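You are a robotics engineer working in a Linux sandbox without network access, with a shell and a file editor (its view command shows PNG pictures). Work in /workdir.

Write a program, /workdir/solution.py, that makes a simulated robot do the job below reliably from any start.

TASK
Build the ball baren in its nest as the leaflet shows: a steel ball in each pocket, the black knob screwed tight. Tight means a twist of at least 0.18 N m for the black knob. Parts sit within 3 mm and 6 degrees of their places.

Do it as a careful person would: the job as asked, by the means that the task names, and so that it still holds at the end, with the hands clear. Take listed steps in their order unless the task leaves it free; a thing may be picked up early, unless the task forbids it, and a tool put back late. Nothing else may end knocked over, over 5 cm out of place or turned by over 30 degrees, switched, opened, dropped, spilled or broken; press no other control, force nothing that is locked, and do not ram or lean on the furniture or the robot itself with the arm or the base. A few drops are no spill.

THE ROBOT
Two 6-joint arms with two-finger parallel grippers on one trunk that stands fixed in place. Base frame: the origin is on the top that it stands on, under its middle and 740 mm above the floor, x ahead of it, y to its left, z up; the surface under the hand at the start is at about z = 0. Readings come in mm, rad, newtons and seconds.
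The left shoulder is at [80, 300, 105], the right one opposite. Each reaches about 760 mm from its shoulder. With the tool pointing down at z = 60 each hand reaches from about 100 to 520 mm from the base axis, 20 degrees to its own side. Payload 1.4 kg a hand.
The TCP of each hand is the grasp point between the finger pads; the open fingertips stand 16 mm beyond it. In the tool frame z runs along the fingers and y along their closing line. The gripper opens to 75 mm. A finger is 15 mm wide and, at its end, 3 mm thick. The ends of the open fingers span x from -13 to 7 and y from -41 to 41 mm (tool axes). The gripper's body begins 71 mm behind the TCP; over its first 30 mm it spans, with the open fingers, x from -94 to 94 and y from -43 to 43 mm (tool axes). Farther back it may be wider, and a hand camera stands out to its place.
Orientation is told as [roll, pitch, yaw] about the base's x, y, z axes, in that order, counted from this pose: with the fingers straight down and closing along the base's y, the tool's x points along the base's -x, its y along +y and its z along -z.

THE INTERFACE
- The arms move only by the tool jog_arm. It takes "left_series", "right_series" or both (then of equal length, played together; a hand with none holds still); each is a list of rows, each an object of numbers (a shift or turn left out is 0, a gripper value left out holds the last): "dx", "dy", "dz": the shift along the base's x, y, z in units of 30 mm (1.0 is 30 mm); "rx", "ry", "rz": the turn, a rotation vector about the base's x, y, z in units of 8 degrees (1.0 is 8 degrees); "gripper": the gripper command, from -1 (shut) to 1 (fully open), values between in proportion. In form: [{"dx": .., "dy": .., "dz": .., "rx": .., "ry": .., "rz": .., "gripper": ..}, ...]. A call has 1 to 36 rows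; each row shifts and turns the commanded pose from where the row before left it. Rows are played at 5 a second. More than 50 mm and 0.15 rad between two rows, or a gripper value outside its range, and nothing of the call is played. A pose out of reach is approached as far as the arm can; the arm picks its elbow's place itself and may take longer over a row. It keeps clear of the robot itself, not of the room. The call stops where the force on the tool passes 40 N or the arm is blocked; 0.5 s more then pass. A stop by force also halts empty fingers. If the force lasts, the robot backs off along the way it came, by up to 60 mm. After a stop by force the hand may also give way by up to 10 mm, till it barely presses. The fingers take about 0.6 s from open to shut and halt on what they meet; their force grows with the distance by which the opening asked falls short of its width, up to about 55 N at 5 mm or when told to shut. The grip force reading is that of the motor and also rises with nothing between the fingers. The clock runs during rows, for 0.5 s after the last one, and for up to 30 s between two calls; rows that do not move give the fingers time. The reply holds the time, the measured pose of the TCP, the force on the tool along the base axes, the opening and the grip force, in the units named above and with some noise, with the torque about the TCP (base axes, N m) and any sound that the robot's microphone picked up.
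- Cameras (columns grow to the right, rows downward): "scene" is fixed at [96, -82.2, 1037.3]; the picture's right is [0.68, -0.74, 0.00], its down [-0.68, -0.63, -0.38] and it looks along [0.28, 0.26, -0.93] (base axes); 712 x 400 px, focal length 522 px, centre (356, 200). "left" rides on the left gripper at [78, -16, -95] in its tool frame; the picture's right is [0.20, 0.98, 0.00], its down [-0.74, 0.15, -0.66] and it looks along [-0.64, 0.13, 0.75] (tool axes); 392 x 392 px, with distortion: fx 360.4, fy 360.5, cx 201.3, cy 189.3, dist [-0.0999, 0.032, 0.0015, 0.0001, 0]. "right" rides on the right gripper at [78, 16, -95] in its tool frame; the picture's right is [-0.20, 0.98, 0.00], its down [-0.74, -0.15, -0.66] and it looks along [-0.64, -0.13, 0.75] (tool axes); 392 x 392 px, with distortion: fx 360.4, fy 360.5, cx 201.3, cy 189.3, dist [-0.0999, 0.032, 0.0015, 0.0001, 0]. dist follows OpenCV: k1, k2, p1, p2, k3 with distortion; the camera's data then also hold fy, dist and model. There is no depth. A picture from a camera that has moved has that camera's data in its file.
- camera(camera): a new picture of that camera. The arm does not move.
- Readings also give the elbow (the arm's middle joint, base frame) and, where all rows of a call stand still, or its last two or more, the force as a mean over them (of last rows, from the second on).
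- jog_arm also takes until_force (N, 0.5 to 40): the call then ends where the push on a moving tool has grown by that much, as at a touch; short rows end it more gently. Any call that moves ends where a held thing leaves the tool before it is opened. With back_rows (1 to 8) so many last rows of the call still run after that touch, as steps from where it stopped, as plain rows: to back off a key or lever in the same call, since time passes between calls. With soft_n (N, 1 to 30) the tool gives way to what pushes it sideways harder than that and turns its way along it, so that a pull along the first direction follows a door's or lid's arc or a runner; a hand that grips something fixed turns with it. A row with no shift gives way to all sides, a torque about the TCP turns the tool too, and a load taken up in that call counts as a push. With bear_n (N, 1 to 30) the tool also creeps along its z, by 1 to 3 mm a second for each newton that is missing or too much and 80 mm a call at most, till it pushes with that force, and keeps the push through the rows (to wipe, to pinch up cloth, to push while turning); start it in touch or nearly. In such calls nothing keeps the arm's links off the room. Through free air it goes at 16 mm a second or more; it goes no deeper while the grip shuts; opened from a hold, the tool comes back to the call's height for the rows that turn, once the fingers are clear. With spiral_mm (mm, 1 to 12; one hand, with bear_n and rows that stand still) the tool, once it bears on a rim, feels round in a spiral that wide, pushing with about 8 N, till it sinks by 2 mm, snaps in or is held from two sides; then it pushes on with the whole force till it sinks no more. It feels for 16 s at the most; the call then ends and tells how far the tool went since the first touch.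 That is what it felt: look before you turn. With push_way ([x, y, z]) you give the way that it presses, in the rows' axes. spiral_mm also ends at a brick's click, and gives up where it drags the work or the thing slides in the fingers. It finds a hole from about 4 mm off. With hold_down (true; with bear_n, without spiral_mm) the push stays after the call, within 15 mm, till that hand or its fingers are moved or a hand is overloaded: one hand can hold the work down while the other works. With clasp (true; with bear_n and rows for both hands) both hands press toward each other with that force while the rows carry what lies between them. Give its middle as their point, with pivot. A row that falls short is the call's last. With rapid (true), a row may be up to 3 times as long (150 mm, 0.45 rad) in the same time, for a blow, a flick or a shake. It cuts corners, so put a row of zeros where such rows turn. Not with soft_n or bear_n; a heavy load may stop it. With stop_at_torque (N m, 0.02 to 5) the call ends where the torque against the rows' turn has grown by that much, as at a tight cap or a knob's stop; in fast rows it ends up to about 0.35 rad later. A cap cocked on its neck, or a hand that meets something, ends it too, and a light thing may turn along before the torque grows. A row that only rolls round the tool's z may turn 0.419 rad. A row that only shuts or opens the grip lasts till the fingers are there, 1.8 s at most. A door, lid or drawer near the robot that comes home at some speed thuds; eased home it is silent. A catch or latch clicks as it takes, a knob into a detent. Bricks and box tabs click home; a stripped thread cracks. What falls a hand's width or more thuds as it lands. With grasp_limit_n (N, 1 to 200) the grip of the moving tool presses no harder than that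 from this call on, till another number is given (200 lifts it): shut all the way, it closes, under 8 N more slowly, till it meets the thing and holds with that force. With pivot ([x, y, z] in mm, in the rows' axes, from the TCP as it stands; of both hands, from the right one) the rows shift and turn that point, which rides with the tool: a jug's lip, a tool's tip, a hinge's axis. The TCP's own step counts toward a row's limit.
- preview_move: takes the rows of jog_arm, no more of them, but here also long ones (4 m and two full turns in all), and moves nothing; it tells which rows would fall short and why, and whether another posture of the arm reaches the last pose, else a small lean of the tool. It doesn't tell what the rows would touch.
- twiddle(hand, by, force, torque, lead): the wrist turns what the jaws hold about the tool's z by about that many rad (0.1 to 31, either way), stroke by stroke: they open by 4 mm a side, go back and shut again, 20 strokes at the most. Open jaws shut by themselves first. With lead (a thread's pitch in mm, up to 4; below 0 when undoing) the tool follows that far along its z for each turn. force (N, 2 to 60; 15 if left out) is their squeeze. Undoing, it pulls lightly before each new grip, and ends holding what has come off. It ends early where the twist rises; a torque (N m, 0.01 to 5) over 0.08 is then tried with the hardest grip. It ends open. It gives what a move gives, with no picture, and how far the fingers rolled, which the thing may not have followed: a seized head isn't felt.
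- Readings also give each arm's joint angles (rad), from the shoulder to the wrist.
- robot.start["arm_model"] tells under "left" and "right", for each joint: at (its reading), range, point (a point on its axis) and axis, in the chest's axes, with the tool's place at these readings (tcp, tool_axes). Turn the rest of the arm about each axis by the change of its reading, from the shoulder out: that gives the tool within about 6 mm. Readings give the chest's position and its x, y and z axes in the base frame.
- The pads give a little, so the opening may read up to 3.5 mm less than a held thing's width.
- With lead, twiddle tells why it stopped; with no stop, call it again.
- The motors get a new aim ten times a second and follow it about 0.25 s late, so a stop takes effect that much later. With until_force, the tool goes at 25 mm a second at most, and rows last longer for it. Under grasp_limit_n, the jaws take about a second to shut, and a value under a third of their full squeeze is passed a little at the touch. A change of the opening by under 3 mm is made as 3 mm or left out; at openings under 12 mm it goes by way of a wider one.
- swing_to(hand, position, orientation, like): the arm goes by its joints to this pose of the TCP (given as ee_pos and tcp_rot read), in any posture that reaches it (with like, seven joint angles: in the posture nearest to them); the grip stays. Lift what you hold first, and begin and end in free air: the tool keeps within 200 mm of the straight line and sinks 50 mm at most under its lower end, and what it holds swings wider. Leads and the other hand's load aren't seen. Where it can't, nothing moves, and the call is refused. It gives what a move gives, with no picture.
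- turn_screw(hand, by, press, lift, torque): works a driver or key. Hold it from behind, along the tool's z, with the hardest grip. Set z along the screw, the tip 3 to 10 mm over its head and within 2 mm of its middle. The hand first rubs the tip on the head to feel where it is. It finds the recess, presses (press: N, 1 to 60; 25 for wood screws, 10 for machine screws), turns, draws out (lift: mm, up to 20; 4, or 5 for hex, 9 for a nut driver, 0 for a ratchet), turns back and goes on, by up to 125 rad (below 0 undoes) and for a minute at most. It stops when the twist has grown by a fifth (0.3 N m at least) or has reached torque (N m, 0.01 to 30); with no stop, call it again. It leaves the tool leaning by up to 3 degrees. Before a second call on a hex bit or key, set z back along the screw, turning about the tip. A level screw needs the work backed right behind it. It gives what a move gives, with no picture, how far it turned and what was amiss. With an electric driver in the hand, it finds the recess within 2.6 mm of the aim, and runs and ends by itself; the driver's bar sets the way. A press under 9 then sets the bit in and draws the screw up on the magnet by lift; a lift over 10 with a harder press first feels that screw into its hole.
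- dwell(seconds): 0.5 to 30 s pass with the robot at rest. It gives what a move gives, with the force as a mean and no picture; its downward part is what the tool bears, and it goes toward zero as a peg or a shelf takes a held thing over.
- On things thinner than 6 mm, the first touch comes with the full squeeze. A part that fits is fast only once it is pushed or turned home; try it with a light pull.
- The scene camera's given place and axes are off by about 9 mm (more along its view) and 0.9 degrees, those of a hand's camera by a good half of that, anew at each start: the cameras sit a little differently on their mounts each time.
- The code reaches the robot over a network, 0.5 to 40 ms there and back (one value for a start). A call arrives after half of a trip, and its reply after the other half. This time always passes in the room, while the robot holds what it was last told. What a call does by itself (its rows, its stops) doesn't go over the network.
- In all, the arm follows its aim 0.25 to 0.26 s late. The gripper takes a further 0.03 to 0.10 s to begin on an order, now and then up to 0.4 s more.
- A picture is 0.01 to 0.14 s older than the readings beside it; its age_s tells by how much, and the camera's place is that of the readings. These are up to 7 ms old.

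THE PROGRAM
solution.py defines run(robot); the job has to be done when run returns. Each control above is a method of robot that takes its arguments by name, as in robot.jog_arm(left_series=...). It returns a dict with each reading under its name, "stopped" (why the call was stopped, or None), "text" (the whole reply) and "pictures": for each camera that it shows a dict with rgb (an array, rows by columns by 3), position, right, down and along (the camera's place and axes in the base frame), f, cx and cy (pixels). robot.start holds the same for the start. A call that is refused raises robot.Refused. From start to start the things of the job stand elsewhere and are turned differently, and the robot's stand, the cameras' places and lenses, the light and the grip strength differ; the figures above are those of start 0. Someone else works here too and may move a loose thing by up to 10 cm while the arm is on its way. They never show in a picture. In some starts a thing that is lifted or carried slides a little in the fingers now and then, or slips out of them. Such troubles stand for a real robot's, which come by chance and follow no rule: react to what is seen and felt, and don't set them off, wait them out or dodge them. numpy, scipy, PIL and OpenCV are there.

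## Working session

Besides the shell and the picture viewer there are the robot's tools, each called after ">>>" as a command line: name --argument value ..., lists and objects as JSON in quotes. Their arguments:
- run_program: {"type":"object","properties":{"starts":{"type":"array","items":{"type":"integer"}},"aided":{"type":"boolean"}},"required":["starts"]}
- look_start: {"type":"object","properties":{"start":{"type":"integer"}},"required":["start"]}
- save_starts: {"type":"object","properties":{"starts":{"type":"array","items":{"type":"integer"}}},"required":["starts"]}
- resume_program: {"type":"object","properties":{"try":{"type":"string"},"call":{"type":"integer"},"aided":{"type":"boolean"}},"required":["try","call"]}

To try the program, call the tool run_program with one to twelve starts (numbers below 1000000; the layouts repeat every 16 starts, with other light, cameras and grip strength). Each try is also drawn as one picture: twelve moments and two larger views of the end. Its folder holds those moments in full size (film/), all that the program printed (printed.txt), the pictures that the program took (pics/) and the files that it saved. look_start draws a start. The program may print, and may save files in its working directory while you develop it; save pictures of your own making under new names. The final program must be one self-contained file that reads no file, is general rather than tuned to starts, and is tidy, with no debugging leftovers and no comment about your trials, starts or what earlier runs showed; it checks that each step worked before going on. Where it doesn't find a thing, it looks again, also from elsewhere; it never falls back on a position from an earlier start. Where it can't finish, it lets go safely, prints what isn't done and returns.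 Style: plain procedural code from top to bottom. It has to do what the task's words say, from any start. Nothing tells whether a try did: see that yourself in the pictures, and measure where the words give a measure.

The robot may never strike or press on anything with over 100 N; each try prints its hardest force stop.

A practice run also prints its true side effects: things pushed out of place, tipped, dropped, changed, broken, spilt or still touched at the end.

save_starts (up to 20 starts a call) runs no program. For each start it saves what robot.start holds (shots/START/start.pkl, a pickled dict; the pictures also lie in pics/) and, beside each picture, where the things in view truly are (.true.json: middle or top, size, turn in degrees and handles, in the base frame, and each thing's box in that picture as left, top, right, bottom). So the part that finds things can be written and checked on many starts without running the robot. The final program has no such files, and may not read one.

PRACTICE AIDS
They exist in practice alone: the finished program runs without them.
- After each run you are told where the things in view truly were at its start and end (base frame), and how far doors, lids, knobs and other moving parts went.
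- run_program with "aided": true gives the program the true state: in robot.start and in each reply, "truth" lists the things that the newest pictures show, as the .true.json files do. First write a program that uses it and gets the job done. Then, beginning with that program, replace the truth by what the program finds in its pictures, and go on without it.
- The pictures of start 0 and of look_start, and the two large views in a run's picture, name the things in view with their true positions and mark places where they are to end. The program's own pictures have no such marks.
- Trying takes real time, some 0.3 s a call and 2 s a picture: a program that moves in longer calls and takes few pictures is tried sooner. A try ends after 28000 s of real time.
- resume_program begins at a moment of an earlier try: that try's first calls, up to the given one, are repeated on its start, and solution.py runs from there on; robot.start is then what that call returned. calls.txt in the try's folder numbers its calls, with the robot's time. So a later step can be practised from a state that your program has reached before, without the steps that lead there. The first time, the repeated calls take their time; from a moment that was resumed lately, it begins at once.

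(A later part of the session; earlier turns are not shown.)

```bash
cd /workdir; sed -n 420,860p dev/main.py
```

```text
def finger_edges(width):
    corners = [finger_points(FINGER_OUTLINE, side, width) for side in (-1, 1)]
    return np.vstack([line_edge(c[i], c[i + 1], count) for c in corners for i, count in enumerate((10, 10, 20, 2, 8, 12, 12))])


def mask_fingers(view, arm):
    base = [[6, 27, -75], [6, 0, -75], [-85, 2, -75]]
    hidden = np.zeros(view['free'].shape, np.uint8)
    to_camera = inv(camera_mount(arm))
    for side in (-1, 1):
        corners = finger_points(np.vstack([FINGER_OUTLINE, base]), side, view['width'])
        for piece in ([2, 3, 4, 5], [0, 1, 2, 4, 5, 6, 7, 8, 9, 10]):
            pixels = project(arm['lens'], place(to_camera, corners[piece]))
            cv2.fillConvexPoly(hidden, cv2.convexHull(np.round(pixels).astype(np.int32)), 1)
    hidden[-45:] = 1
    view['free'][2:-2, 2:-2] = cv2.dilate(hidden, np.ones((5, 5), np.uint8))[2:-2, 2:-2] == 0


# ---------------------------------------------------------------- room to move

def hand_points(arm, width):
    """Points on the surface of the hand, in tool axes."""
    points = []
    for rise in (0, 4, 9, 15, 22, 30, 40, 50, 60, 72, 87):
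        front, back = 5.5 + 0.03 * rise, -5.5 - min(rise, 0.9 * rise + 2)
        thick = np.interp(rise, [0, 27, 69, 87], [2.5, 7, 22.5, 26])
        for x in np.linspace(back, front, 3 + rise // 8):
            points += [finger_points([x, y, TIP - rise], side, width) for y in (0, thick) for side in (-1, 1)]
    points += [[x, y, -71] for x in (-94, -60, -25, 10) for y in (-45, 0, 45)]
    points += [[-94, y, z] for y in (-45, 45) for z in (-100, -170, -250)]
    points += [arm['mount'][:3, 3] + 18 * np.array(way) for way in
               ([0, 0, 1.2], [1, 1, 0.5], [1, -1, 0.5], [-1, 1, 0.5], [-1, -1, 0.5], [1, 0, -1])]
    return np.array(points, float)


def room_over_ground(job, points):
    """Distance of each point from the table, the board, the leaflet behind it and the tub beside it."""
    height = points[..., 2]
    if job['plate'] is None:
        return height - TABLE_Z
    local = (points - job['plate'][:3, 3]) @ job['plate'][:3, :3]
    return np.minimum.reduce([height - TABLE_Z, np.maximum(off_board(job, points), height - BOARD_Z),
                              0.8 * (185 - local[..., 0]) + 0.58 * height, np.maximum(local[..., 1] + 365, height - 120)])


def off_board(job, points):
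    local = (points - job['plate'][:3, 3]) @ job['plate'][:3, :3]
    return np.maximum(np.abs(local[..., 0] - 25) - 140, np.abs(local[..., 1]) - 340)


def room_between(posts, points):
    room = np.full(points.shape[:-1], np.inf)
    for (x, y), radius, top in posts:
        beside, above = np.hypot(points[..., 0] - x, points[..., 1] - y) - radius, points[..., 2] - top
        room = np.minimum(room, np.where((beside > 0) & (above > 0), np.hypot(beside, above), np.maximum(beside, above)))
    return room


def room_around(job, points, posts):
    return np.minimum(room_over_ground(job, points), room_between(posts, points))


def posts_but(job, *left_out):
    """Upright cylinders (middle, radius, top) round the robot's feet, the work and the loose things."""
    posts = [((0, 0), 50, 600)]
    for foot in (arm['points'][0][:2] for arm in job['arms']):
        posts += [(foot, 62, 200)] + [(foot + [0, y], 42, 40) for y in (-80, 80)]
    if job['plate'] is not None and not any(item is job for item in left_out):
        posts += [(job['plate'][:2, 3], radius, top) for radius, top in job['stack']]
    for thing in job['things']:
        if not any(thing is item for item in left_out):
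            posts += [(middle_of(thing)[:2], radius, top) for radius, top in bulk(thing)]
    return posts


def middle_of(thing):
    return place(thing['pose'], [UP * PARTS[thing['kind']]['profile'][[0, -1], 1].mean()])[0]


def bulk(thing):
    """Radii and tops of upright cylinders round a thing's middle that enclose it."""
    profile = PARTS[thing['kind']]['profile']
    rims = [place(thing['pose'], ring_edge(radius, height, 12)[:, :3]) for radius, height in profile]
    return [(norm(rim[:, :2] - middle_of(thing)[:2], axis=1).max(), rim[:, 2].max()) for rim in rims[1:]]


def travel(job, arm, goal, load=(), stride=30.0, spare=10.0):
    """Goes to a true tool pose, on the lowest way that keeps the hand and its load clear."""
    for other in job['arms']:
        if other is not arm and not other['parked']:
            park(job, other)
    arm['parked'] = False
    here = joints_now(job, arm)
    there = solve(arm, goal)[0]
    ends = true_chain(arm, np.array([here, there]))[0]
    points = np.vstack([hand_points(arm, width_now(job, arm)), np.reshape(load, (-1, 3))])
    posts = posts_but(job)
    need = min(spare, room_around(job, place(ends, points), posts).min() - 1)
    lowest, best = ends[:, 2, 3].min(), None
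    for height in np.arange(lowest, max(lowest + 1, 200), 15):
        raised = ends.copy()
        raised[:, 2, 3] = np.maximum(ends[:, 2, 3], height)
        over = solve(arm, raised, np.array([here, there]))[0]
        stations = [here] + [q for q, end in zip(over, ends) if end[2, 3] < height - 1] + [there]
        check = true_chain(arm, legs(arm, np.array(stations), 10))[0]
        room = room_around(job, place(check, points), posts)
        worst = min(room.min() - need, room[len(room) // 2].min() - spare if len(room) > 12 else 0)
        if best is None or worst > best[0]:
            best = (worst, stations)
        if worst >= 0:
            break
    return follow(job, arm, legs(arm, np.array(best[1]), stride))


def outlook(arm, heading, reach, height, lean):
    spot = arm['points'][0] * [1, 1, 0] + [reach * np.cos(rad(heading)), reach * np.sin(rad(heading)), height]
    return frame(attitude(heading, lean), spot)


def park(job, arm):
    travel(job, arm, outlook(arm, 25 * arm['side'], 190, 165, 5))
    arm['parked'] = True


# ---------------------------------------------------------------- the plate, and calibration on it

POCKETS = POCKET_CIRCLE * np.array([[np.cos(a), np.sin(a), 0] for a in np.arange(8) * np.pi / 4])
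PLATE_EDGES = np.vstack([polygon_edge(8, 50, 0, 14)] + [ring_edge(9.85, 0, 20, p) for p in POCKETS])


def fit_plate(view, guess, reach, turns=(0,), depths=(1,)):
    poses = [pose for angle in turns for pose in nearer_and_farther(view, guess @ nudge([0, 0, 0, 0, 0, angle]), depths)]
    pose = slide_search(view, poses, PLATE_EDGES[::2], reach)[0]
    return fit_edges(view, pose, lambda _: PLATE_EDGES, [20, 20, 20, 8, 8, 8], (6, 4, 3, 2, 2, 1.5, 1.5))


def search_plate(view):
    """The best match of the plate anywhere in a picture, and its quality."""
    spots = on_level(view, np.transpose(grid([80, 196, 312], [70, 170, 270])), PLATE_Z)
    found = [fit_plate(view, frame(origin=spot), 60, (-15, 0, 15), (0.86, 0.93, 1, 1.07, 1.14))
             for spot in spots if norm(spot - view['pose'][:3, 3]) < 520]
    return max(found + [(None, 0.0)], key=lambda match: match[1])


def note_plate(job, arm, view, guess):
    """Keeps a picture's measurement of the plate for the arm's calibration."""
    pose, quality = fit_plate(view, guess, 45, (-6, -3, 0, 3, 6), (0.94, 1, 1.06))
    if quality <= 0.6:
        pose, quality = search_plate(view)
    if quality > 0.6:
        arm['plate_views'].append((view['joints'], view['reading'], inv(view['pose']) @ pose))
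    return quality > 0.6


def plate_outlooks(job, arm, count):
    """Poses that show the plate from postures as unlike as can be, in a short order."""
    plate = job['plate'][:3, 3]
    side, distance, height, yaw, lean, roll = grid(np.arange(-90, 91, 30), [40, 100, 160, 220], [115, 150, 190],
                                                   [-15, 0, 15], [-5, 10, 25], [-15, 0, 15])
    heading = bearing(arm, plate) + side
    spots = np.c_[plate[0] - distance * np.cos(rad(heading)), plate[1] - distance * np.sin(rad(heading)), height]
    poses = frame(attitude(heading + yaw, lean, roll), spots)
    seen = place(inv(poses @ camera_mount(arm)), [plate])[:, 0]
    column, row = project(arm['lens'], seen).T
    poses = poses[(np.abs(column - 196) < 70) & (row > 60) & (row < 125) & (seen[:, 2] < 330)]
    poses = poses[room_around(job, place(poses, hand_points(arm, 75)), posts_but(job)).min(1) > 22]
    joints, miss = solve(arm, poses, margin=0.08)
    poses, joints = poses[miss < 0.5], joints[miss < 0.5] * [2, 1, 1, 1, 1.5, 0.7]
    chosen = [norm(joints - joints.mean(0), axis=1).argmin()]
    while len(chosen) < count:
        chosen.append(norm(joints[:, None] - joints[chosen], axis=2).min(1).argmax())
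    order = [chosen.pop(0)]
    while chosen:
        order.append(chosen.pop(norm(joints[chosen] - joints[order[-1]], axis=1).argmin()))
    return poses[order]


def find_fingers(arm, views):
    """Measures the open fingers' edges; the brighter values of many pictures leave them on an even ground."""
    view = make_view(np.percentile([v['rgb'] for v in views], 85, axis=0), arm['lens'], arm['mount'])
    view['free'][-40:] = 0
    edges = finger_edges(75)
    pose = slide_search(view, nearer_and_farther(view, frame(), np.arange(0.84, 1.17, 0.02)), edges, 45)[0]
    pose, quality = fit_edges(view, pose, lambda _: edges, [10, 10, 10, 1, 1, 1], (8, 6, 4, 3, 2, 2))
    pixels, normals = edge_pixels(view, pose, edges)
    offsets, weights = nearest_edges(view, pixels, normals, 2)
    arm['finger_view'] = (edges[:, :3], pixels + offsets[:, None] * normals, normals * np.sqrt(weights)[:, None])
    return quality


def fit_arm(job, arm, plate_spread):
    """Finds the arm's errors that make all its pictures agree; returns how far they still disagree (mm)."""
    joints, readings, seen = map(np.array, zip(*arm['plate_views']))

    def plate_at(values):
        return job['plate'] @ nudge([values[24], values[25], 0, 0, 0, values[26]])

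    def plate_misses(values):
        found = inv(plate_at(values)) @ correction(arm, joints, values[:24]) @ readings @ nudge(values[MOUNT]) @ seen
        return np.c_[found[:, :3, 3], np.degrees(turn_vector(found[:, :3, :3])) / 0.3]

    def misses(values):
        parts = [plate_misses(values).ravel() / 0.5, values / np.r_[ERROR_SPREAD, plate_spread]]
        if arm['finger_view'] is not None:
            points, pixels, normals = arm['finger_view']
            expected = project(arm['lens'], place(inv(arm['mount'] @ nudge(values[MOUNT])), points))
            parts.append(((expected - pixels) * normals).sum(1) / 1.5)
        return np.concatenate(parts)

    values = least_squares(misses, np.r_[arm['errors'], 0, 0, 0], x_scale=np.r_[ERROR_SPREAD, plate_spread],
                           loss='soft_l1', f_scale=2, max_nfev=60).x
    spread = np.median(norm(plate_misses(values)[:, :3], axis=1))
    arm['errors'], job['plate'] = values[:24], plate_at(values)
    return spread


def survey(job, arm, headings, reach, height, lean):
    views = []
    for heading in headings:
        travel(job, arm, outlook(arm, heading * arm['side'], reach, height, lean))
        views.append(look(job, arm))
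    return views


def calibrate(job, arm, views, plate_spread):
    """Learns where this arm's hand and camera truly are, from pictures of the plate and of its fingers."""
    for count in (10, 14):
        for goal in plate_outlooks(job, arm, count):
            travel(job, arm, goal)
            views.append(look(job, arm))
            if note_plate(job, arm, views[-1], job['plate']) and len(arm['plate_views']) in (1, 3):
                fit_arm(job, arm, plate_spread)
        if len(arm['plate_views']) >= 7 and find_fingers(arm, views) > 0.4 and fit_arm(job, arm, plate_spread) < 2:
            return
    raise Trouble('the pictures of the plate do not tell where the %s hand is' % arm['name'])


def get_bearings(job):
    """Finds the plate, calibrates both arms on it and returns pictures of the whole work place."""
    views = {arm['name']: [] for arm in job['arms']}
    for headings, reach in (((-65, -30, 5, 40), 220), ((-80, -48, -15, 20), 290), ((-85, -55, -25, 10), 150)):
        for arm in job['arms']:
            views[arm['name']] += survey(job, arm, headings, reach, 170, 5)
        pose, quality = max((search_plate(view) for view in sum(views.values(), [])), key=lambda match: match[1])
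        if quality > 0.65:
            break
    else:
        raise Trouble('the ball plate was not found')
    job['plate'] = frame(turn(UP * np.arctan2(pose[1, 0], pose[0, 0])), [pose[0, 3], pose[1, 3], PLATE_Z])
    for arm, plate_spread in zip(job['arms'], ([40, 40, 10], [0.01, 0.01, 0.01])):
        calibrate(job, arm, views[arm['name']], plate_spread)
        learn_wood(job, arm, [posed(arm, view) for view in views[arm['name']]])
        views[arm['name']] += survey(job, arm, (-75, -35, 5, 45), 170, 112, -14)
    return sum(views.values(), [])


# ---------------------------------------------------------------- the parts

# Each part is round about its z. profile: (radius, height) from its underside up; bore: its hole's radius;
# width and floor: where it is gripped and the height that the fingertips stay above; squeeze: the grip (N).
PARTS = {
    'ball': {'profile': np.array([[3, -8], [8, -3], [8, 3], [3, 8.0]]), 'bore': 0, 'width': 16, 'floor': -7, 'squeeze': 20},
    'disc': {'profile': np.array([[43, 0], [43, 4], [12, 4], [12, 14.0]]), 'bore': 4.3, 'width': 24, 'floor': 4, 'squeeze': 40},
    'ring': {'profile': np.array([[25, 0], [25, 10.0]]), 'bore': 12.5, 'width': 50, 'floor': 0, 'squeeze': 15},
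    'cover': {'profile': np.array([[51, 0], [51, 20], [20, 28], [20, 37.0]]), 'bore': 4.3, 'width': 40, 'floor': 28, 'squeeze': 40},
    'collar': {'profile': np.array([[12, 0], [12, 8.0]]), 'bore': 4.3, 'width': 24, 'floor': 0, 'squeeze': 40},
    'knob': {'profile': np.array([[13, 0], [13, 14.5], [21.2, 17.6], [21.2, 28], [12, 31.0]]), 'bore': 4.2, 'width': 43,
             'floor': 12, 'squeeze': 40},
}


def outline(kind, eye):
    """The edges of a part that are seen from this place in its own axes."""
    if kind == 'ball':
        distance, way = norm(eye), unit(eye)
        rim = ring_edge(BALL_RADIUS * np.sqrt(1 - (BALL_RADIUS / distance) ** 2), BALL_RADIUS ** 2 / distance, 32)
        axes = upright(way)
        return np.c_[rim[:, :3] @ axes.T, rim[:, 3:] @ axes.T]
    profile, bore = PARTS[kind]['profile'], PARTS[kind]['bore']
    top = profile[-1, 1]
    edges = [polygon_edge(12, radius, height, 3) if kind == 'knob' and radius > 15
             else ring_edge(radius, height, int(16 + radius)) for radius, height in profile[:4]]
    if kind != 'knob' or eye[2] < 0:
        edges.append(ring_edge(bore, top if eye[2] > 0 else 0, int(12 + bore)))
    heading, distance = np.arctan2(eye[1], eye[0]), np.hypot(eye[0], eye[1])
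    for (r0, z0), (r1, z1) in zip(profile[:-1], profile[1:]):
        grazing = (r0 + (r1 - r0) * (eye[2] - z0) / max(z1 - z0, 1e-6)) / (distance + 1e-6)
        for angle in heading + np.arccos(grazing) * np.array([-1, 1]) if abs(grazing) < 1 else ():
            way = np.array([np.cos(angle), np.sin(angle), 0])
            edges.append(line_edge(r0 * way + z0 * UP, r1 * way + z1 * UP, int((z1 - z0) / 3)))
    edges = np.vstack(edges)
    sight = edges[:, None, :3] + unit(eye - edges[:, :3])[:, None] * np.geomspace(1, 70, 16)[:, None]
    radius, height = np.hypot(sight[..., 0], sight[..., 1]), sight[..., 2]
    solid = (radius < np.interp(height, profile[:, 1] + 1e-3 * np.arange(len(profile)), profile[:, 0]) - 0.1)
    return edges[~(solid & (radius > bore + 0.1) & (height > 0.1) & (height < top - 0.1)).any(1)]


def upright(axis):
    """The smallest turn that brings z onto this axis."""
    swing = np.cross(UP, axis) + [1e-9, 0, 0]
    return turn(swing / norm(swing, axis=-1, keepdims=True) * np.arccos(np.clip(axis[..., 2:], -1, 1)))


# ---------------------------------------------------------------- finding things

# Colours as logarithms against the board's wood (red over green, blue over green, brightness), and their spread.
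TINTS = {'disc': ([-0.14, 0.21, 0.35], [0.05, 0.07, 0.3]), 'ring': ([0.68, 0.14, -0.85], [0.16, 0.12, 0.7]),
         'cover': ([0.17, -0.18, -0.25], [0.045, 0.07, 0.6]), 'collar': ([0.05, -0.43, -0.3], [0.07, 0.11, 0.7]),
         'knob': ([-0.15, 0.27, -1.25], [0.09, 0.11, 0.36])}


def learn_wood(job, arm, views):
    x, y = grid(np.arange(-105, 156, 10), np.arange(-330, 331, 10))
    points = place(job['plate'], np.c_[x, y, 0 * x + BOARD_Z - PLATE_Z][np.hypot(x, y) > 75])
    colours = [sample(v['image'], pixels)[sample(v['free'], pixels) > 0.9] for v in views for pixels in [pixels_of(v, points)]]
    arm['wood'] = np.median(np.vstack(colours), axis=0)


def evidence(view, kind):
    """For each pixel, how much it looks like this part; for a ball, like the white glint on its top."""
    if kind not in view:
        logs = np.log(view['image'] / view['arm']['wood']).astype(np.float32)
        tints = np.dstack([logs[..., 0] - logs[..., 1], logs[..., 2] - logs[..., 1], logs[..., 1]])
        if kind == 'ball':
            lines = [np.eye(15), np.eye(15)[::-1], np.ones((1, 21)), np.ones((21, 1))]
            ground = np.max([cv2.morphologyEx(logs[..., 2], cv2.MORPH_OPEN, line.astype(np.uint8)) for line in lines], 0)
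            white = np.clip(tints[..., 1] / 0.08 - 1, 0, 1) * np.clip((logs[..., 2] + 0.5) / 0.5, 0, 1)
            view[kind] = np.clip((logs[..., 2] - ground - 0.1) / 0.5, 0, 1) * white * view['free']
        else:
            mean, spread = np.float32(TINTS[kind])
            view[kind] = np.exp(-0.5 * (((tints - mean) / spread) ** 2).sum(2)) * view['free']
    return view[kind]


def ground_height(job, points):
    from_plate = norm(points[..., :2] - job['plate'][:2, 3], axis=-1)
    return np.select([from_plate < 51, from_plate < 66, off_board(job, points) < 0], [PLATE_Z, 19.5, BOARD_Z], TABLE_Z)


def glints(view, middles):
    """Where balls with these middles mirror the lamps above them."""
    return pixels_of(view, middles + BALL_RADIUS * unit(unit(view['pose'][:3, 3] - middles) + UP))


def likely_places(job, views, kind):
    """Middles of what looks like this part in the pictures laid over each other, best first, with their scores."""
    step, (radius, height) = 2.5, PARTS[kind]['profile'].max(0)
    xs, ys = np.arange(-40, 640, step), np.arange(-480, 680, step)
    points = np.stack(np.broadcast_arrays(xs[:, None], ys, 0), -1)
    points[..., 2] = ground_height(job, points)
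    usable = (room_over_ground(job, points + 4 * UP) > 0) & (room_between(posts_but(job, job, *job['things']), points) > -12)
    points[..., 2] += BALL_RADIUS if kind == 'ball' else 0.6 * height
    total, weights = np.zeros(usable.shape, np.float32), np.zeros(usable.shape, np.float32)
    for view in views:
        local = place(inv(view['pose']), points)
        near = (local[..., 2] < 480) & (np.abs(local[..., :2]).max(-1) < 0.62 * local[..., 2])
        pixels = glints(view, points[near]) if kind == 'ball' else pixels_of(view, points[near])
        image = cv2.dilate(evidence(view, kind), np.ones((7, 7))) if kind == 'ball' else evidence(view, kind)
        weight = sample(view['free'], pixels) * np.minimum(250 / local[near][:, 2], 1.2) ** 3
        total[near] += weight * sample(image, pixels)
        weights[near] += weight
    fused = total / (weights + 0.1) * usable
    inner, outer = (cv2.GaussianBlur(fused, (0, 0), share * radius / step) for share in ((0.25, 2) if kind == 'ball' else (0.5, 1.6)))
    scores = (inner - outer) * usable
    peaks = (scores >= cv2.dilate(scores, np.ones((int(radius / step) * 2 + 1,) * 2))) & (scores > 0.06)
    middles = points[peaks] - (0 if kind == 'ball' else 0.1 * height) * UP
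    taken = (distances(middles, place(job['plate'], np.vstack([POCKETS, np.zeros(3)]))).min(1) < 10 if kind == 'ball'
             else distances(middles, job['plate'][None, :3, 3])[:, 0] < 60)
    return sorted(zip(middles[~taken], scores[peaks][~taken]), key=lambda found: -found[1])


def cone(tilt, count):
    angles = np.arange(count) * 2 * np.pi / count
    return list(np.c_[np.sin(rad(tilt)) * np.cos(angles), np.sin(rad(tilt)) * np.sin(angles), np.cos(rad(tilt)) + 0 * angles])


def resting_poses(job, kind, middle, reach):
    """The ways in which a part may lie about here, each with its odds and how far a fit may take it (mm, degrees)."""
    radius, height = PARTS[kind]['profile'].max(0)
    around = np.vstack([middle + ring_edge(r, 0, 12)[:, :3] for r in (0, reach / 2, reach + (kind != 'ball') * radius)])
    levels = np.unique(ground_height(job, around))
    if kind == 'ball':
        return [(frame(origin=[*middle[:2], level + BALL_RADIUS]), 0, [1, 1, 0.1, 0.1, 0.1, 0.1]) for level in levels]
    flat, toppled, tilted = [4, 4, 0.5, 0.1, 0.1, 5], [4, 4, 0.5, 0.5, 0.5, 8], [4, 4, 2, 5, 5, 5]
    ways = [([UP], levels, 0, flat)]
    if kind == 'knob':
        ways += [([-UP], levels, -0.01, flat), (cone(60, 24), levels, -0.03, toppled)]
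    else:
        ways += [(cone(8, 6) + cone(17, 12) + cone(26, 12), levels[:-1], -0.05, tilted)]
    poses = []
    for axes, heights, odds, spread in ways:
        for axis in axes:
            origin, lowest = middle - axis * height / 2, place(frame(upright(axis)), rim_points(kind))[:, 2].min()
            poses += [(frame(upright(axis), [*origin[:2], level - lowest]), odds, spread) for level in heights]
    return poses


def rim_points(kind, count=12):
    return np.vstack([ring_edge(radius, height, count)[:, :3] for radius, height in PARTS[kind]['profile']])


def colour_match(view, kind, pose, shifts):
    """How well the colours agree with the part at this pose, for each of its shifts."""
    if kind == 'ball':
        size = int(6 * view['lens']['f'] / norm(view['pose'][:3, 3] - pose[:3, 3])) | 1
        spread = cv2.dilate(evidence(view, kind), cv2.getStructuringElement(cv2.MORPH_ELLIPSE, (size, size)))
        return 1.3 * sample(cv2.blur(spread, (size // 2, size // 2)), glints(view, pose[:3, 3] + shifts))
    pixels = pixels_of(view, place(pose, rim_points(kind) * [0.75, 0.75, 0.9]) + shifts[:, None])
    return sample(evidence(view, kind), pixels).sum(1) / np.maximum(sample(view['free'], pixels).sum(1), pixels.shape[1] / 2)


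def match(view, kind, pose, shifts=np.zeros((1, 3))):
    """How well the picture's edges and colours agree with the part at this pose, for each of its shifts."""
    edges = outline(kind, (inv(pose) @ view['pose'])[:3, 3])
    normals = edge_pixels(view, pose, edges)[1]
    wanted = np.c_[normals[:, 0] ** 2 - normals[:, 1] ** 2, 2 * normals[:, 0] * normals[:, 1]]
    pixels = pixels_of(view, place(pose, edges[:, :3]) + shifts[:, None])
    free = sample(view['free'], pixels)
    agreement = ((sample(view['grain'], pixels) * wanted).sum(2) * free).sum(1) / np.maximum(free.sum(1), 0.6 * len(edges))
    detail = len(edges) / 85 if kind == 'knob' else 1
    return 0.25 + (agreement - 0.25) * detail + 0.4 * colour_match(view, kind, pose, shifts)


def best_shift(view, kind, pose, reach, ways=np.eye(3)[:2]):
    """Slides a part along two ways to where it matches best; returns the score and the pose."""
    step = norm(view['pose'][:3, 3] - pose[:3, 3]) / 150
    across = np.arange(-(reach // step), reach // step + 1) * step
    shifts = np.transpose(grid(across, across)) @ ways
    scores = match(view, kind, pose, shifts)
    return scores.max(), shifted(pose, shifts[scores.argmax()])


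def best_fit(view, kind, pose, spread):
    """Fits a part to the picture's edges, in whichever turn about its axis matches best."""
    reaches = (3, 2, 2, 1.5) if kind == 'ball' else (6, 4, 3, 2, 2, 1.5)
    fits = [fit_edges(view, pose @ nudge([0, 0, 0, 0, 0, spin]), lambda at: outline(kind, (inv(at) @ view['pose'])[:3, 3]),
                      spread, reaches)[0] for spin in ((0, 10, 20) if kind == 'knob' else (0,))]
    return max(((match(view, kind, fit)[0], fit) for fit in fits), key=lambda found: found[0])


def measure(job, views, kind, middle, reach):
```

```bash
cd /workdir; sed -n 860,1280p dev/main.py; cat dev/harness.py dev/devlog.py dev/exp6.py
```

```text
def measure(job, views, kind, middle, reach):
    """The best match of a part within reach (mm) of this middle, placed by a clear and late picture."""
    def merit(matches, odds):
        scores, poses = zip(*matches)
        scatter = norm(np.ptp([pose[:3, 3] for pose in poses], axis=0))
        return np.mean(scores) + odds - 0.02 * max(scatter - 2, 0) - 0.02 * min(unsupported(job, kind, poses[-1]), 6)

    tried = [([best_shift(view, kind, pose, reach) for view in views], odds, spread)
             for pose, odds, spread in resting_poses(job, kind, middle, reach)]
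    tried.sort(key=lambda way: -merit(*way[:2]))
    fitted = [([best_fit(view, kind, pose, spread) for view, (_, pose) in zip(views, matches)], odds)
              for matches, odds, spread in tried[:5]]
    matches, odds = max(fitted, key=lambda way: merit(*way))
    scores, poses = zip(*matches)
    return {'kind': kind, 'pose': poses[np.argmax(scores + 0.1 * np.arange(len(views)))], 'score': merit(matches, odds)}


def unsupported(job, kind, pose):
    """How far a part at this pose would float above the ground or reach into it (mm)."""
    if kind == 'ball':
        points = pose[:3, 3] + np.vstack([ring_edge(r, -np.sqrt(64 - r * r), 12)[:, :3] for r in (1.5, 4, 6)])
    else:
        points = place(pose, np.vstack([rim_points(kind) * [share, share, 1] for share in (0.5, 0.75, 1)]))
    gaps = np.maximum(points[:, 2] - ground_height(job, points), -np.abs(off_board(job, points)))
    return max(abs(gaps.min()) - 1, 0)


def distances(points, others):
    return norm(points[:, None, :2] - others[None, :, :2], axis=2)


def clearest(views, kind, middle, count):
    """The pictures that show most of a part at this place, and from nearest."""
    rim = middle + ring_edge(PARTS[kind]['profile'][:, 0].max(), 0, 16)[:, :3]
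    worth = [sample(view['free'], pixels_of(view, rim)).mean() / norm(view['pose'][:3, 3] - middle) for view in views]
    return [views[i] for i in np.argsort(worth)[-count:] if worth[i] >= 0.5 * max(worth)]


def take_stock(job, views):
    """Lists the loose balls and parts that these pictures show."""
    job['things'] = []
    for kind in job['unmounted']:
        found = [measure(job, clearest(views, kind, middle, 2), kind, middle, 25)
                 for middle, _ in likely_places(job, views, kind)[:5 if kind == 'knob' else 2]]
        job['things'] += sorted((thing for thing in found if thing['score'] > 0.5), key=lambda thing: thing['score'])[-1:]
    for middle, score in likely_places(job, views, 'ball'):
        doubtful = score < 0.55 and any(norm(middle - spot) < 10 for spot in job['no_ball'])
        if score > 0.2 and not doubtful and len(loose(job, 'ball')) < sum(~job['filled']):
            job['things'].append({'kind': 'ball', 'pose': frame(origin=middle), 'score': score})


def loose(job, kind):
    return [thing for thing in job['things'] if thing['kind'] == kind]


def forget(job, thing):
    job['things'] = [other for other in job['things'] if other is not thing]


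def look_again(job):
    """Surveys the work place anew, from other places each time."""
    job['surveys'] += 1
    twist, views = (0, 12, -12)[job['surveys'] % 3], []
    for arm in sorted(job['arms'], key=lambda arm: arm['parked']):
        set_opening(job, arm, 75)
        views += survey(job, arm, np.array([-75, -50, -25, 0, 30]) + twist, 300 + twist, 165, 5)
        views += survey(job, arm, np.array([45, 5, -35, -70]) - twist, 170, 112, -14 + abs(twist))
    take_stock(job, views)


# ---------------------------------------------------------------- taking and carrying

SWINGS, LEANS = grid(np.arange(-105, 106, 15), np.arange(-20, 41, 5))
PLAIN_COSTS = 0.15 * np.abs(LEANS - 6) + 0.02 * np.abs(SWINGS)

def axis_of(thing):
    return UP if thing['kind'] == 'ball' else thing['pose'][:3, 2]


def holds_on(thing, yaw, lean):
    """Tool poses that grip a thing across its axis, with the fingertips just clear of what is under them."""
    rotation = upright(axis_of(thing)) @ attitude(yaw, lean)
    rise = PARTS[thing['kind']]['floor'] + 1 + 5.5 * np.abs(np.sin(rad(lean)))
    return frame(rotation, thing['pose'][:3, 3] + np.multiply.outer(rise, axis_of(thing)) - rotation @ FINGERTIPS)


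def hold_costs(job, arm, poses, width, posts, rises=(0, 30)):
    """How awkward each tool pose is: crowded, or near the joints' limits; infinite where it cannot be taken."""
    points = place(poses, hand_points(arm, width))
    ground = room_over_ground(job, points)
    high = hand_points(arm, width)[:, 2] < -40
    room = np.minimum(room_between(posts, points).min(-1), ground[:, high].min(-1) - 6)
    costs = 2 * np.maximum(7 - room, 0) + 8 * np.maximum(2 - room, 0) + 20 * np.maximum(0.5 - ground.min(-1), 0)
    for rise in rises:
        joints, miss = solve(arm, shifted(poses, rise * UP))
        slack = np.minimum(joints - arm['range'][:, 0], arm['range'][:, 1] - joints).min(-1)
        costs = costs + np.where(miss < 0.5, 15 * np.maximum(0.2 - slack, 0), np.inf)
    return costs


def plan_hold(job, thing, onward):
    """The best arm, yaw and lean to take a thing with; onward(arm) adds the cost of what follows."""
    plans = []
    for arm in job['arms']:
        yaws = bearing(arm, middle_of(thing)) + SWINGS
        costs = hold_costs(job, arm, holds_on(thing, yaws, LEANS), PARTS[thing['kind']]['width'] + 14, posts_but(job, thing))
        if np.isfinite(costs).any():
            costs += PLAIN_COSTS + onward(arm) + 0.5 * arm['parked']
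        for name, spot, yaw in job['failed_holds']:
            costs += 15 * (name == arm['name']) * (norm(spot - middle_of(thing)) < 12) * (np.abs(yaws - yaw) < 25)
        plans.append((costs.min(), arm, yaws[costs.argmin()], LEANS[costs.argmin()]))
    cost, arm, yaw, lean = min(plans, key=lambda plan: plan[0])
    return (arm, yaw, lean) if np.isfinite(cost) else None


def look_at(job, arm, middle, distance, yaw, lean):
    """A picture with this place above the fingertips, taken as near to this yaw and lean as the arm allows."""
    yaws = bearing(arm, middle) + SWINGS
    rotations = attitude(yaws, LEANS)
    spot = arm['mount'][:3, 3] * [1, 0, 1] + distance * np.array([-np.sin(rad(29)), 0, np.cos(rad(29))])
    poses = frame(rotations, middle - rotations @ spot)
    costs = hold_costs(job, arm, poses, arm['opening'], [(at, r + 5, top + 5) for at, r, top in posts_but(job)], (0,))
    costs += 0.1 * np.abs(yaws - yaw) + 0.1 * np.abs(LEANS - lean)
    if np.isfinite(costs.min()):
        travel(job, arm, poses[costs.argmin()])
    return look(job, arm)


def examine(job, arm, thing, yaw, lean):
    """Looks at a thing from close by and notes where it lies; tells whether it is there."""
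    kind, middle = thing['kind'], middle_of(thing)
    radius = PARTS[kind]['profile'][:, 0].max()
    aside = -55 * np.sign(yaw - bearing(arm, middle) + 1e-6)
    on_a_step = np.ptp(ground_height(job, middle + ring_edge(14, 0, 12)[:, :3])) > 0
    swings = (-aside, aside, 0) if kind == 'knob' else (aside, 0) if on_a_step else (0,)
    set_opening(job, arm, PARTS[kind]['width'] + 14)
    views = [look_at(job, arm, middle, 145 + radius, yaw + swing, lean) for swing in swings]
    for reach in (9, 30):
        found = measure(job, views, kind, middle, reach)
        if found['score'] > (0.85 if kind == 'ball' else 0.65) and (reach > 9 or norm(middle_of(found) - middle) < 8):
            thing.update(found)
            return True
    return False


def holding(job, arm, kind):
    return -6 < width_now(job, arm) - PARTS[kind]['width'] < 4


def grasp(job, arm, thing, hold):
    """Comes down on a thing and grips it; returns its pose in the tool's axes, or None with the hand drawn back."""
    kind = thing['kind']
    clear = max(top for _, top in bulk(thing)) + 12
    set_opening(job, arm, PARTS[kind]['width'] + 14)
    travel(job, arm, shifted(hold, (clear - place(hold, [FINGERTIPS])[0, 2]) * UP))
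    settle(job, arm, shifted(hold, (clear - 6 - place(hold, [FINGERTIPS])[0, 2]) * UP), 2.5, 2)
    move(job, arm, shifted(hold, 2 * UP), 4, until_force=12)
    if settle(job, arm, hold, 1.0, 4) < 3:
        squeeze(job, arm, PARTS[kind]['squeeze'])
        if holding(job, arm, kind):
            forget(job, thing)
            grip = inv(tool_now(job, arm)) @ thing['pose']
            return shifted(grip, -place(inv(tool_now(job, arm)), [middle_of(thing)])[0] * [0, 1, 0])
    set_opening(job, arm, PARTS[kind]['width'] + 14)
    rise(job, arm, clear)
    return None


def fetch(job, kind, onward):
    """Finds a thing of this kind and lifts it; returns the arm and the grip, or None after a miss."""
    if not loose(job, kind):
        look_again(job)
    if not loose(job, kind):
        return None
    thing = loose(job, kind)[0]
    plan = plan_hold(job, thing, onward)
    for _ in range(3):
        if plan is None or not examine(job, plan[0], thing, *plan[1:]):
            job['no_ball'] += [middle_of(thing)] * (kind == 'ball')
            forget(job, thing)
            return None
        seen_by, plan = plan[0], plan_hold(job, thing, onward)
        if plan is not None and plan[0] is seen_by:
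            arm, yaw, lean = plan
            grip = grasp(job, arm, thing, holds_on(thing, yaw, lean))
            if grip is None:
                job['failed_holds'].append((arm['name'], middle_of(thing), yaw))
                return None
            rise(job, arm, place(tool_now(job, arm), [FINGERTIPS])[0, 2] + 20)
            if holding(job, arm, kind):
                return arm, grip
            job['things'].append(thing)
            return None
    return None


def squeeze(job, arm, force):
    arm['opening'] = 0.0
    play(job, arm, [{'gripper': -1.0}] + [{}] * 5, grasp_limit_n=force)


# ---------------------------------------------------------------- the balls

def pocket_holds(job, arm, pocket, ball_in_tool):
    """Tool poses that hold a ball over a pocket with the fingertips just clear of the plate, and their costs."""
    spot = place(job['plate'], POCKETS)[pocket]
    rotations = attitude(bearing(arm, spot) + SWINGS, LEANS)
    poses = frame(rotations, spot - rotations @ ball_in_tool)
    poses[:, 2, 3] += PLATE_Z + 1.5 - place(poses, [[-6, 0, TIP], [5, 0, TIP]])[:, :, 2].min(1)
    posts = posts_but(job, job) + [(job['plate'][:2, 3], 4, STUD_Z), (job['plate'][:2, 3], 12, 28)]
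    posts += [(other[:2], 6, 27.5) for other in place(job['plate'], POCKETS)[job['filled']]]
    return poses, hold_costs(job, arm, poses, 24, posts, (0, 30)) + PLAIN_COSTS


def read_pockets(job, view):
    """Notes which pockets hold a ball, of those that this picture shows clear of the stud; returns those."""
    middles = place(job['plate'], POCKETS) - 3 * UP
    sight = middles[:, None] + (view['pose'][:3, 3] - middles)[:, None] * np.linspace(0, 1, 120)[:, None]
    hidden = room_between([(job['plate'][:2, 3], 4, STUD_Z)], sight).min(1) < 8
    rims = pixels_of(view, middles[:, None] + ring_edge(6, 6, 8)[:, :3])
    shown = ~hidden & (sample(view['free'], rims).min(1) > 0.9)
    shine = colour_match(view, 'ball', frame(origin=middles.mean(0)), middles - middles.mean(0))
    job['filled'][shown] = shine[shown] > 0.55
    return shown


def check_pockets(job, arm):
    """Looks at the plate till each pocket has been seen."""
    set_opening(job, arm, 75)
    middle, seen = job['plate'][:3, 3], np.zeros(len(POCKETS), bool)
    for swing in (-35, 35, 0, 70):
        seen |= read_pockets(job, look_at(job, arm, middle, 215, bearing(arm, middle) + swing, 10))
        if seen.all():
            return


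def put_ball(job):
    """Brings one ball to an empty pocket."""
    empty = np.flatnonzero(~job['filled'])
    taken = fetch(job, 'ball', lambda arm: min(pocket_holds(job, arm, empty[0], FINGERTIPS + [0, 0, -6])[1].min(), 60))
    if taken is None:
        return
    arm, grip = taken
    for pocket in empty:
        poses, costs = pocket_holds(job, arm, pocket, grip[:3, 3])
        if np.isfinite(costs.min()):
            break
    else:
        return set_aside(job, arm, 'ball', grip)
    goal = poses[costs.argmin()]
    travel(job, arm, shifted(goal, 25 * UP), place(grip, rim_points('ball')))
    if holding(job, arm, 'ball'):
        move(job, arm, shifted(goal, 2 * UP), 5, until_force=12)
        settle(job, arm, goal, 1.2, 3)
    set_opening(job, arm, 24)
    rise(job, arm, 58)
    job['filled'][pocket] = True
    read_pockets(job, look(job, arm))


def fill_pockets(job):
    for _ in range(24):
        put_ball(job)
        if job['filled'].all():
            check_pockets(job, nearest_arm(job))
        if job['filled'].all():
            return
    raise Trouble('%d pockets are still empty' % sum(~job['filled']))


def nearest_arm(job):
    return min(job['arms'], key=lambda arm: norm(job['plate'][:2, 3] - arm['points'][0][:2]) + 120 * arm['parked'])


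# ---------------------------------------------------------------- the parts on the stud

# Heights of each part's underside: where it meets the tight spot of its way down, and where it comes to rest.
ENTRY_AND_SEAT = {'disc': (75, 28), 'ring': (42, 32), 'cover': (57, 23), 'collar': (75, 60), 'knob': (75, 68)}
OVER_STUD = STUD_Z + 9


def on_stud(job, height, turns=0.0):
    return job['plate'] @ frame(turn(np.multiply.outer(rad(turns), UP)), (height - PLATE_Z) * UP)


def stud_costs(job, arm, kind):
    """The cost of each hold at the stud; where the arm cannot use it there, that of passing the part on."""
    seat = ENTRY_AND_SEAT[kind][1]
    poses = holds_on({'kind': kind, 'pose': on_stud(job, seat)}, bearing(arm, job['plate'][:3, 3]) + SWINGS, LEANS)
    costs = hold_costs(job, arm, poses, PARTS[kind]['width'] + 10, [], (0, OVER_STUD - seat)) + 0.02 * np.abs(SWINGS)
    return np.array([min(costs[LEANS == lean].min(), 60) for lean in LEANS])


def best_turn(job, arm, kind, grip, spot, rises):
    """The tool pose that holds a part upright at this spot most easily, or None."""
    poses = frame(turn(np.multiply.outer(rad(np.arange(0, 360, 10.0)), UP)), spot) @ inv(grip)
    swings = (np.degrees(np.arctan2(-poses[:, 0, 1], poses[:, 1, 1])) - bearing(arm, spot) + 180) % 360 - 180
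    costs = hold_costs(job, arm, poses, PARTS[kind]['width'] + 10, posts_but(job, job), rises) + 0.02 * np.abs(swings)
    return poses[costs.argmin()] if np.isfinite(costs.min()) else None


def measure_grip(job, arm, kind, grip):
    """How the part sits in the fingers now, in which it may have slid or swung; None if it is not seen."""
    view = look(job, arm)
    pads = frame(origin=FINGERTIPS + [0, 0, -4])
    tried = [best_shift(view, kind, view['tool'] @ pads @ nudge([0, 0, 0, 0, swing, 0]) @ inv(pads) @ grip, 8,
                        view['tool'][:3, [0, 2]].T) + (abs(swing),) for swing in (0, -7, 7, -15, 15, -24, 24, -35, 35)]
    tried.sort(key=lambda way: 0.003 * way[2] - way[0])
    starts = [view['tool'] @ grip] + [pose for _, pose, _ in tried[:2]]
    score, pose = max((best_fit(view, kind, pose, [2, 2, 2, 3, 3, 3]) for pose in starts), key=lambda fit: fit[0])
    return inv(view['tool']) @ pose if score > 0.55 else None


def underside(job, arm, grip):
    return (tool_now(job, arm) @ grip)[2, 3]


def at_height(pose, grip, height):
    return shifted(pose, (height - (pose @ grip)[2, 3]) * UP)


def feel_for_hole(job, arm):
    down = inv(correction(arm, joints_now(job, arm)))[:3, :3] @ -UP
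    play(job, arm, [{}] * 3, bear_n=6, spiral_mm=4, push_way=[float(x) for x in down])


def bring_over_stud(job, arm, kind, grip):
    """Carries a part over the stud; returns its measured grip and the tool pose that holds it on the stud's axis."""
    seat = ENTRY_AND_SEAT[kind][1]
    for measured in (False, True):
        goal = best_turn(job, arm, kind, grip, on_stud(job, seat)[:3, 3], (0, OVER_STUD - seat))
        if goal is None:
            return set_aside(job, arm, kind, grip)
        travel(job, arm, at_height(goal, grip, OVER_STUD), place(grip, rim_points(kind, 30)))
        if not holding(job, arm, kind):
            return None
        if not measured:
            seen = measure_grip(job, arm, kind, grip)
            grip = grip if seen is None else seen
    return grip, goal


def slide_on(job, arm, kind, grip, goal):
    """Lowers a held part along the stud and lets it go; keeps hold and returns False if it will not go down."""
    entry, seat = ENTRY_AND_SEAT[kind]
    if entry < STUD_Z - 20:
        settle(job, arm, at_height(goal, grip, min(STUD_Z + 3, underside(job, arm, grip))), 1.5)
    move(job, arm, at_height(goal, grip, entry + 4), 5, until_force=10)
    settle(job, arm, at_height(goal, grip, entry + 1.5), 0.4, 7)
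    move(job, arm, shifted(tool_now(job, arm), -7.5 * UP), 1.5)
    if underside(job, arm, grip) > entry - 2.5:
        move(job, arm, shifted(tool_now(job, arm), 2 * UP), 1.5)
        feel_for_hole(job, arm)
    if underside(job, arm, grip) > entry - 2.5:
        return False
    for _ in range(3):
        if underside(job, arm, grip) > seat + 1.2:
            move(job, arm, at_height(goal, grip, seat - 1), 3, until_force=10)
    set_opening(job, arm, PARTS[kind]['width'] + 10)
    rise(job, arm, STUD_Z + 10)
    return True


def find_on_stud(job, arm, kind):
    """The part as it sits on the stud, at whatever height and tilt, or None if it is not there."""
    seat, middle = ENTRY_AND_SEAT[kind][1], job['plate'][:3, 3]
    radius, height = PARTS[kind]['profile'].max(0)
    yaw = np.degrees(np.arctan2(-tool_now(job, arm)[0, 1], tool_now(job, arm)[1, 1]))
    view = look_at(job, arm, on_stud(job, seat + height)[:3, 3], 160 + radius, yaw, 10)
    rises = np.multiply.outer(np.arange(-3, STUD_Z - seat, 0.7), UP)
    flat = on_stud(job, seat)
    fits = [best_fit(view, kind, shifted(flat, rises[match(view, kind, flat, rises).argmax()]), [0.3, 0.3, 2, 2, 2, 5])]
    if fits[0][0] < 0.8:
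        tried = [best_shift(view, kind, frame(upright(axis), middle + (seat - PLATE_Z + lift) * UP), PARTS[kind]['bore'])
                 for axis in [UP] + cone(10, 8) + cone(22, 10) for lift in (3, 8, 13)]
        fits += [best_fit(view, kind, pose, [2, 2, 3, 4, 4, 4]) for _, pose in sorted(tried, key=lambda way: -way[0])[:3]]
    score, pose = max(fits, key=lambda fit: fit[0])
    return {'kind': kind, 'pose': pose, 'score': score} if score > 0.6 else None


def seated(job, thing):
    off = thing['pose'][:3, 3] - on_stud(job, ENTRY_AND_SEAT[thing['kind']][1])[:3, 3]
    return norm(off) < 2.5 and axis_of(thing)[2] > np.cos(rad(5))


def set_aside(job, arm, kind, grip):
    raise Trouble('set aside')


def mount(job, kind):
    """Puts a part on the stud and sees that it has gone all the way down."""
    for _ in range(10):
        taken = fetch(job, kind, lambda arm: stud_costs(job, arm, kind))
        if taken is None:
            continue
        arm, grip = taken
        over = bring_over_stud(job, arm, kind, grip)
        if over is not None and not slide_on(job, arm, kind, *over):
            raise Trouble('blocked')
        thing = find_on_stud(job, arm, kind)
        if thing is not None and seated(job, thing):
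            job['unmounted'].remove(kind)
            job['stack'] += bulk(thing)
            return
    raise Trouble('the %s is not on the stud' % kind)


def new_job(robot):
    return {'robot': robot, 'reply': robot.start, 'arms': [make_arm(robot.start, name) for name in ('left', 'right')],
            'plate': None, 'stack': [(68, PLATE_Z + 5), (10, STUD_Z)], 'things': [], 'filled': np.zeros(len(POCKETS), bool),
            'unmounted': ['disc', 'ring', 'cover', 'collar', 'knob'], 'no_ball': [], 'failed_holds': [], 'surveys': 0}
"""Development only: records calls and views of a run."""
import sys, pickle, traceback, copy, time, os
sys.path.insert(0,'/workdir/dev')
import numpy as np
import main as M
np.set_printoptions(precision=1,suppress=True,linewidth=170)
class Rec:
    def __init__(s,robot):
        s._r=robot; s.start=robot.start; s.Refused=robot.Refused; s.calls=[]; s.views=[]; s.truth=robot.start.get('truth'); s.all=list(s.truth or []); s.notes=[]; s.job={}; s.tag=None; s.base=0
    def __getattr__(s,k):
        def f(**kw):
            r=getattr(s._r,k)(**kw); s.calls.append((k,kw,{a:b for a,b in r.items() if a!='text' or r.get('stopped') or k not in('jog_arm','camera')}))
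            if r.get('truth'): s.truth=r['truth']; s.all+=r['truth']
            return r
        return f
def mark(job,name):
    R=job['robot']; n=R.base+len(R.calls)
    pickle.dump((n,{k:v for k,v in job.items() if k!='robot'},R.all),open(f'mark_{name}.pkl','wb')); open('log.txt','a').write(f'mark {name} {n}\n')
def resume(R,run,name):
    R.base,job,R.all=pickle.load(open(f'/workdir/runs/{run}/mark_{name}.pkl','rb')); job['robot']=R
    return job
def record(robot,fn):
    R=Rec(robot); look=M.look
    def look2(job,arm):
        v=look(job,arm); v['call']=len(R.calls); v['truth']=R.truth
        R.views.append(dict(call=len(R.calls),arm=arm['name'],pose=v['pose'].copy(),tool=v['tool'].copy(),joints=v['joints'],reading=v['reading'],width=v['width'],errors=arm['errors'].copy(),tag=(R.tag,[f.name for f in traceback.extract_stack()[-4:-1]]),truth=R.truth,plate=copy.copy(job['plate']),things=copy.deepcopy(job['things']),held=copy.deepcopy(arm.get('held'))))
        R.job=job
        return v
    M.look=look2; t=time.process_time()
    try: fn(R)
    except Exception: traceback.print_exc(file=sys.stdout)
    job={k:v for k,v in getattr(R,'job',{}).items() if k not in('robot','views')}
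    pickle.dump(dict(start=robot.start,calls=R.calls,views=R.views,job=job,notes=R.notes),open('rec.pkl','wb'))
    print('cpu %.0f s'%(time.process_time()-t))
def load(run):
    return pickle.load(open(f'/workdir/runs/{run}/rec.pkl','rb'))
def view_of(D,v,errors=None):
    arm=[dict(a) for a in D['job']['arms'] if a['name']==v['arm']][0]; arm['errors']=v['errors'] if errors is None else arm['errors'] if isinstance(errors,str) else errors
    pic=D['calls'][v['call']-1][2]['pictures'][v['arm']]
    w=M.make_view(pic['rgb'],arm['lens'],None); w.update(v); w['arm']=arm
    return M.posed(arm,w)
def draw(view,pts,s=2,im=None,col=(0,255,0),gamma=1,r=None):
    import cv2
    if im is None: im=cv2.resize((255*(view['rgb'][...,::-1]/255.)**gamma).astype(np.uint8),None,fx=s,fy=s,interpolation=cv2.INTER_CUBIC)
    if len(pts):
      for x,y in (M.pixels_of(view,np.array(pts)[:,:3])+.5)*s-.5:
        if abs(x)<5000 and abs(y)<5000: cv2.circle(im,(int(round(x)),int(round(y))),r if r is not None else 0 if s<3 else 1,col,-1)
    return im
"""Development only: prints what the steps do."""
from harness import *
from main import *
def tr(job,name):
    R=job['robot']
    P=[t for t in R.all if t['name']=='ball plate']
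    if not P or not R.truth: return ''
    T=job['plate']@inv(frame(origin=[*P[0]['centre'][:2],23]))
    return [(place(T,[t['centre']])[0],t['tilt']) for t in R.truth if t['name'].endswith(name)]
def near(job,th):
    L=tr(job,th['kind'])
    if not L: return ''
    c,t=min(L,key=lambda x:norm(x[0]-middle_of(th))); return 'err %s t%d'%(middle_of(th)-c,t)
def th(t): return None if t is None else '%s %s t%.0f s%.2f'%(t['kind'],middle_of(t).round().astype(int),np.degrees(np.arccos(axis_of(t)[2])),t.get('score',0))
LOG=[]
def wrap(name,fn,loud=lambda r,*a:False):
    f=getattr(M,name)
    def g(*a,**k):
        r=f(*a,**k)
        try:
            m=fn(r,*a,**k); job=a[0]; line='%d %s %s'%(job['robot'].base+len(job['robot'].calls),name,m)
            if m is not None:
                open('log.txt','a').write(line+'\n')
                if loud(r,*a): print(line)
        except Exception as e: print('log error',name,e)
        return r
    setattr(M,name,g)
def ww(job,arm): return width_now(job,arm)
def dg(g0,g): d=inv(g0)@g; return '%s %s'%(g[:3,3]-g0[:3,3],np.degrees(turn_vector(d[:3,:3])))
wrap('take_stock',lambda r,job,v:'; '.join(th(t) for t in job['things']),lambda r,job,v:job['surveys']>0 and 0)
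wrap('look_again',lambda r,job:[t['kind'] for t in job['things']],lambda *a:True)
wrap('fit_arm',lambda r,job,arm,s:'%s n%d %.2f %s'%(arm['name'],len(arm['plate_views']),r,arm['errors'][:6]) if len(arm['plate_views'])>3 else None,lambda r,*a:r>1.2)
wrap('examine',lambda r,job,arm,t,y,l:'%s %s %s %s'%(arm['name'],r,th(t),near(job,t)),lambda r,*a:not r)
wrap('grasp',lambda r,job,arm,t,h:'%s %s w%.1f'%(t['kind'],None if r is None else r[:3,3],ww(job,arm)),lambda r,*a:r is None)
wrap('play',lambda r,job,arm,rows,**k:(r[:110] if r else None) or ([x for x in job['reply'] if 'reach' in x] or None),lambda r,*a:not r or 'left the' in r or 'touch' not in r and 'grown' not in r)
wrap('read_pockets',lambda r,job,v:''.join('-' if not s else 'o' if f else '.' for s,f in zip(r,job['filled'])))
wrap('measure_grip',lambda r,job,arm,k,g:'%s %s'%(k,None if r is None else dg(g,r)),lambda r,job,arm,k,g:r is None or norm(r[:3,3]-g[:3,3])>3)
wrap('feel_for_hole',lambda r,job,arm:job['reply']['stopped'] or job['reply']['text'][:200],lambda *a:True)
wrap('slide_on',lambda r,job,arm,k,g,G:'%s %s'%(k,r),lambda r,*a:not r)
wrap('find_on_stud',lambda r,job,arm,k:'%s %s %s'%(th(r),None if r is None else r['pose'][:3,3]-job['plate'][:3,3]*[1,1,0],'' if r is None else near(job,r)),lambda r,job,*a:r is None or not seated(job,r))
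wrap('settle',lambda r,job,arm,g,tol=.6,*a:'%.1f'%r if r>tol*1.5 else None)
from devlog import *
def go(R):
    job=new_job(R)
    for arm in job['arms']: park(job,arm)
    M.take_stock(job,M.get_bearings(job)); mark(job,'found')
    M.fill_pockets(job); mark(job,'balls')
    for k in ('disc','ring','cover','collar'): M.mount(job,k); mark(job,k)
```

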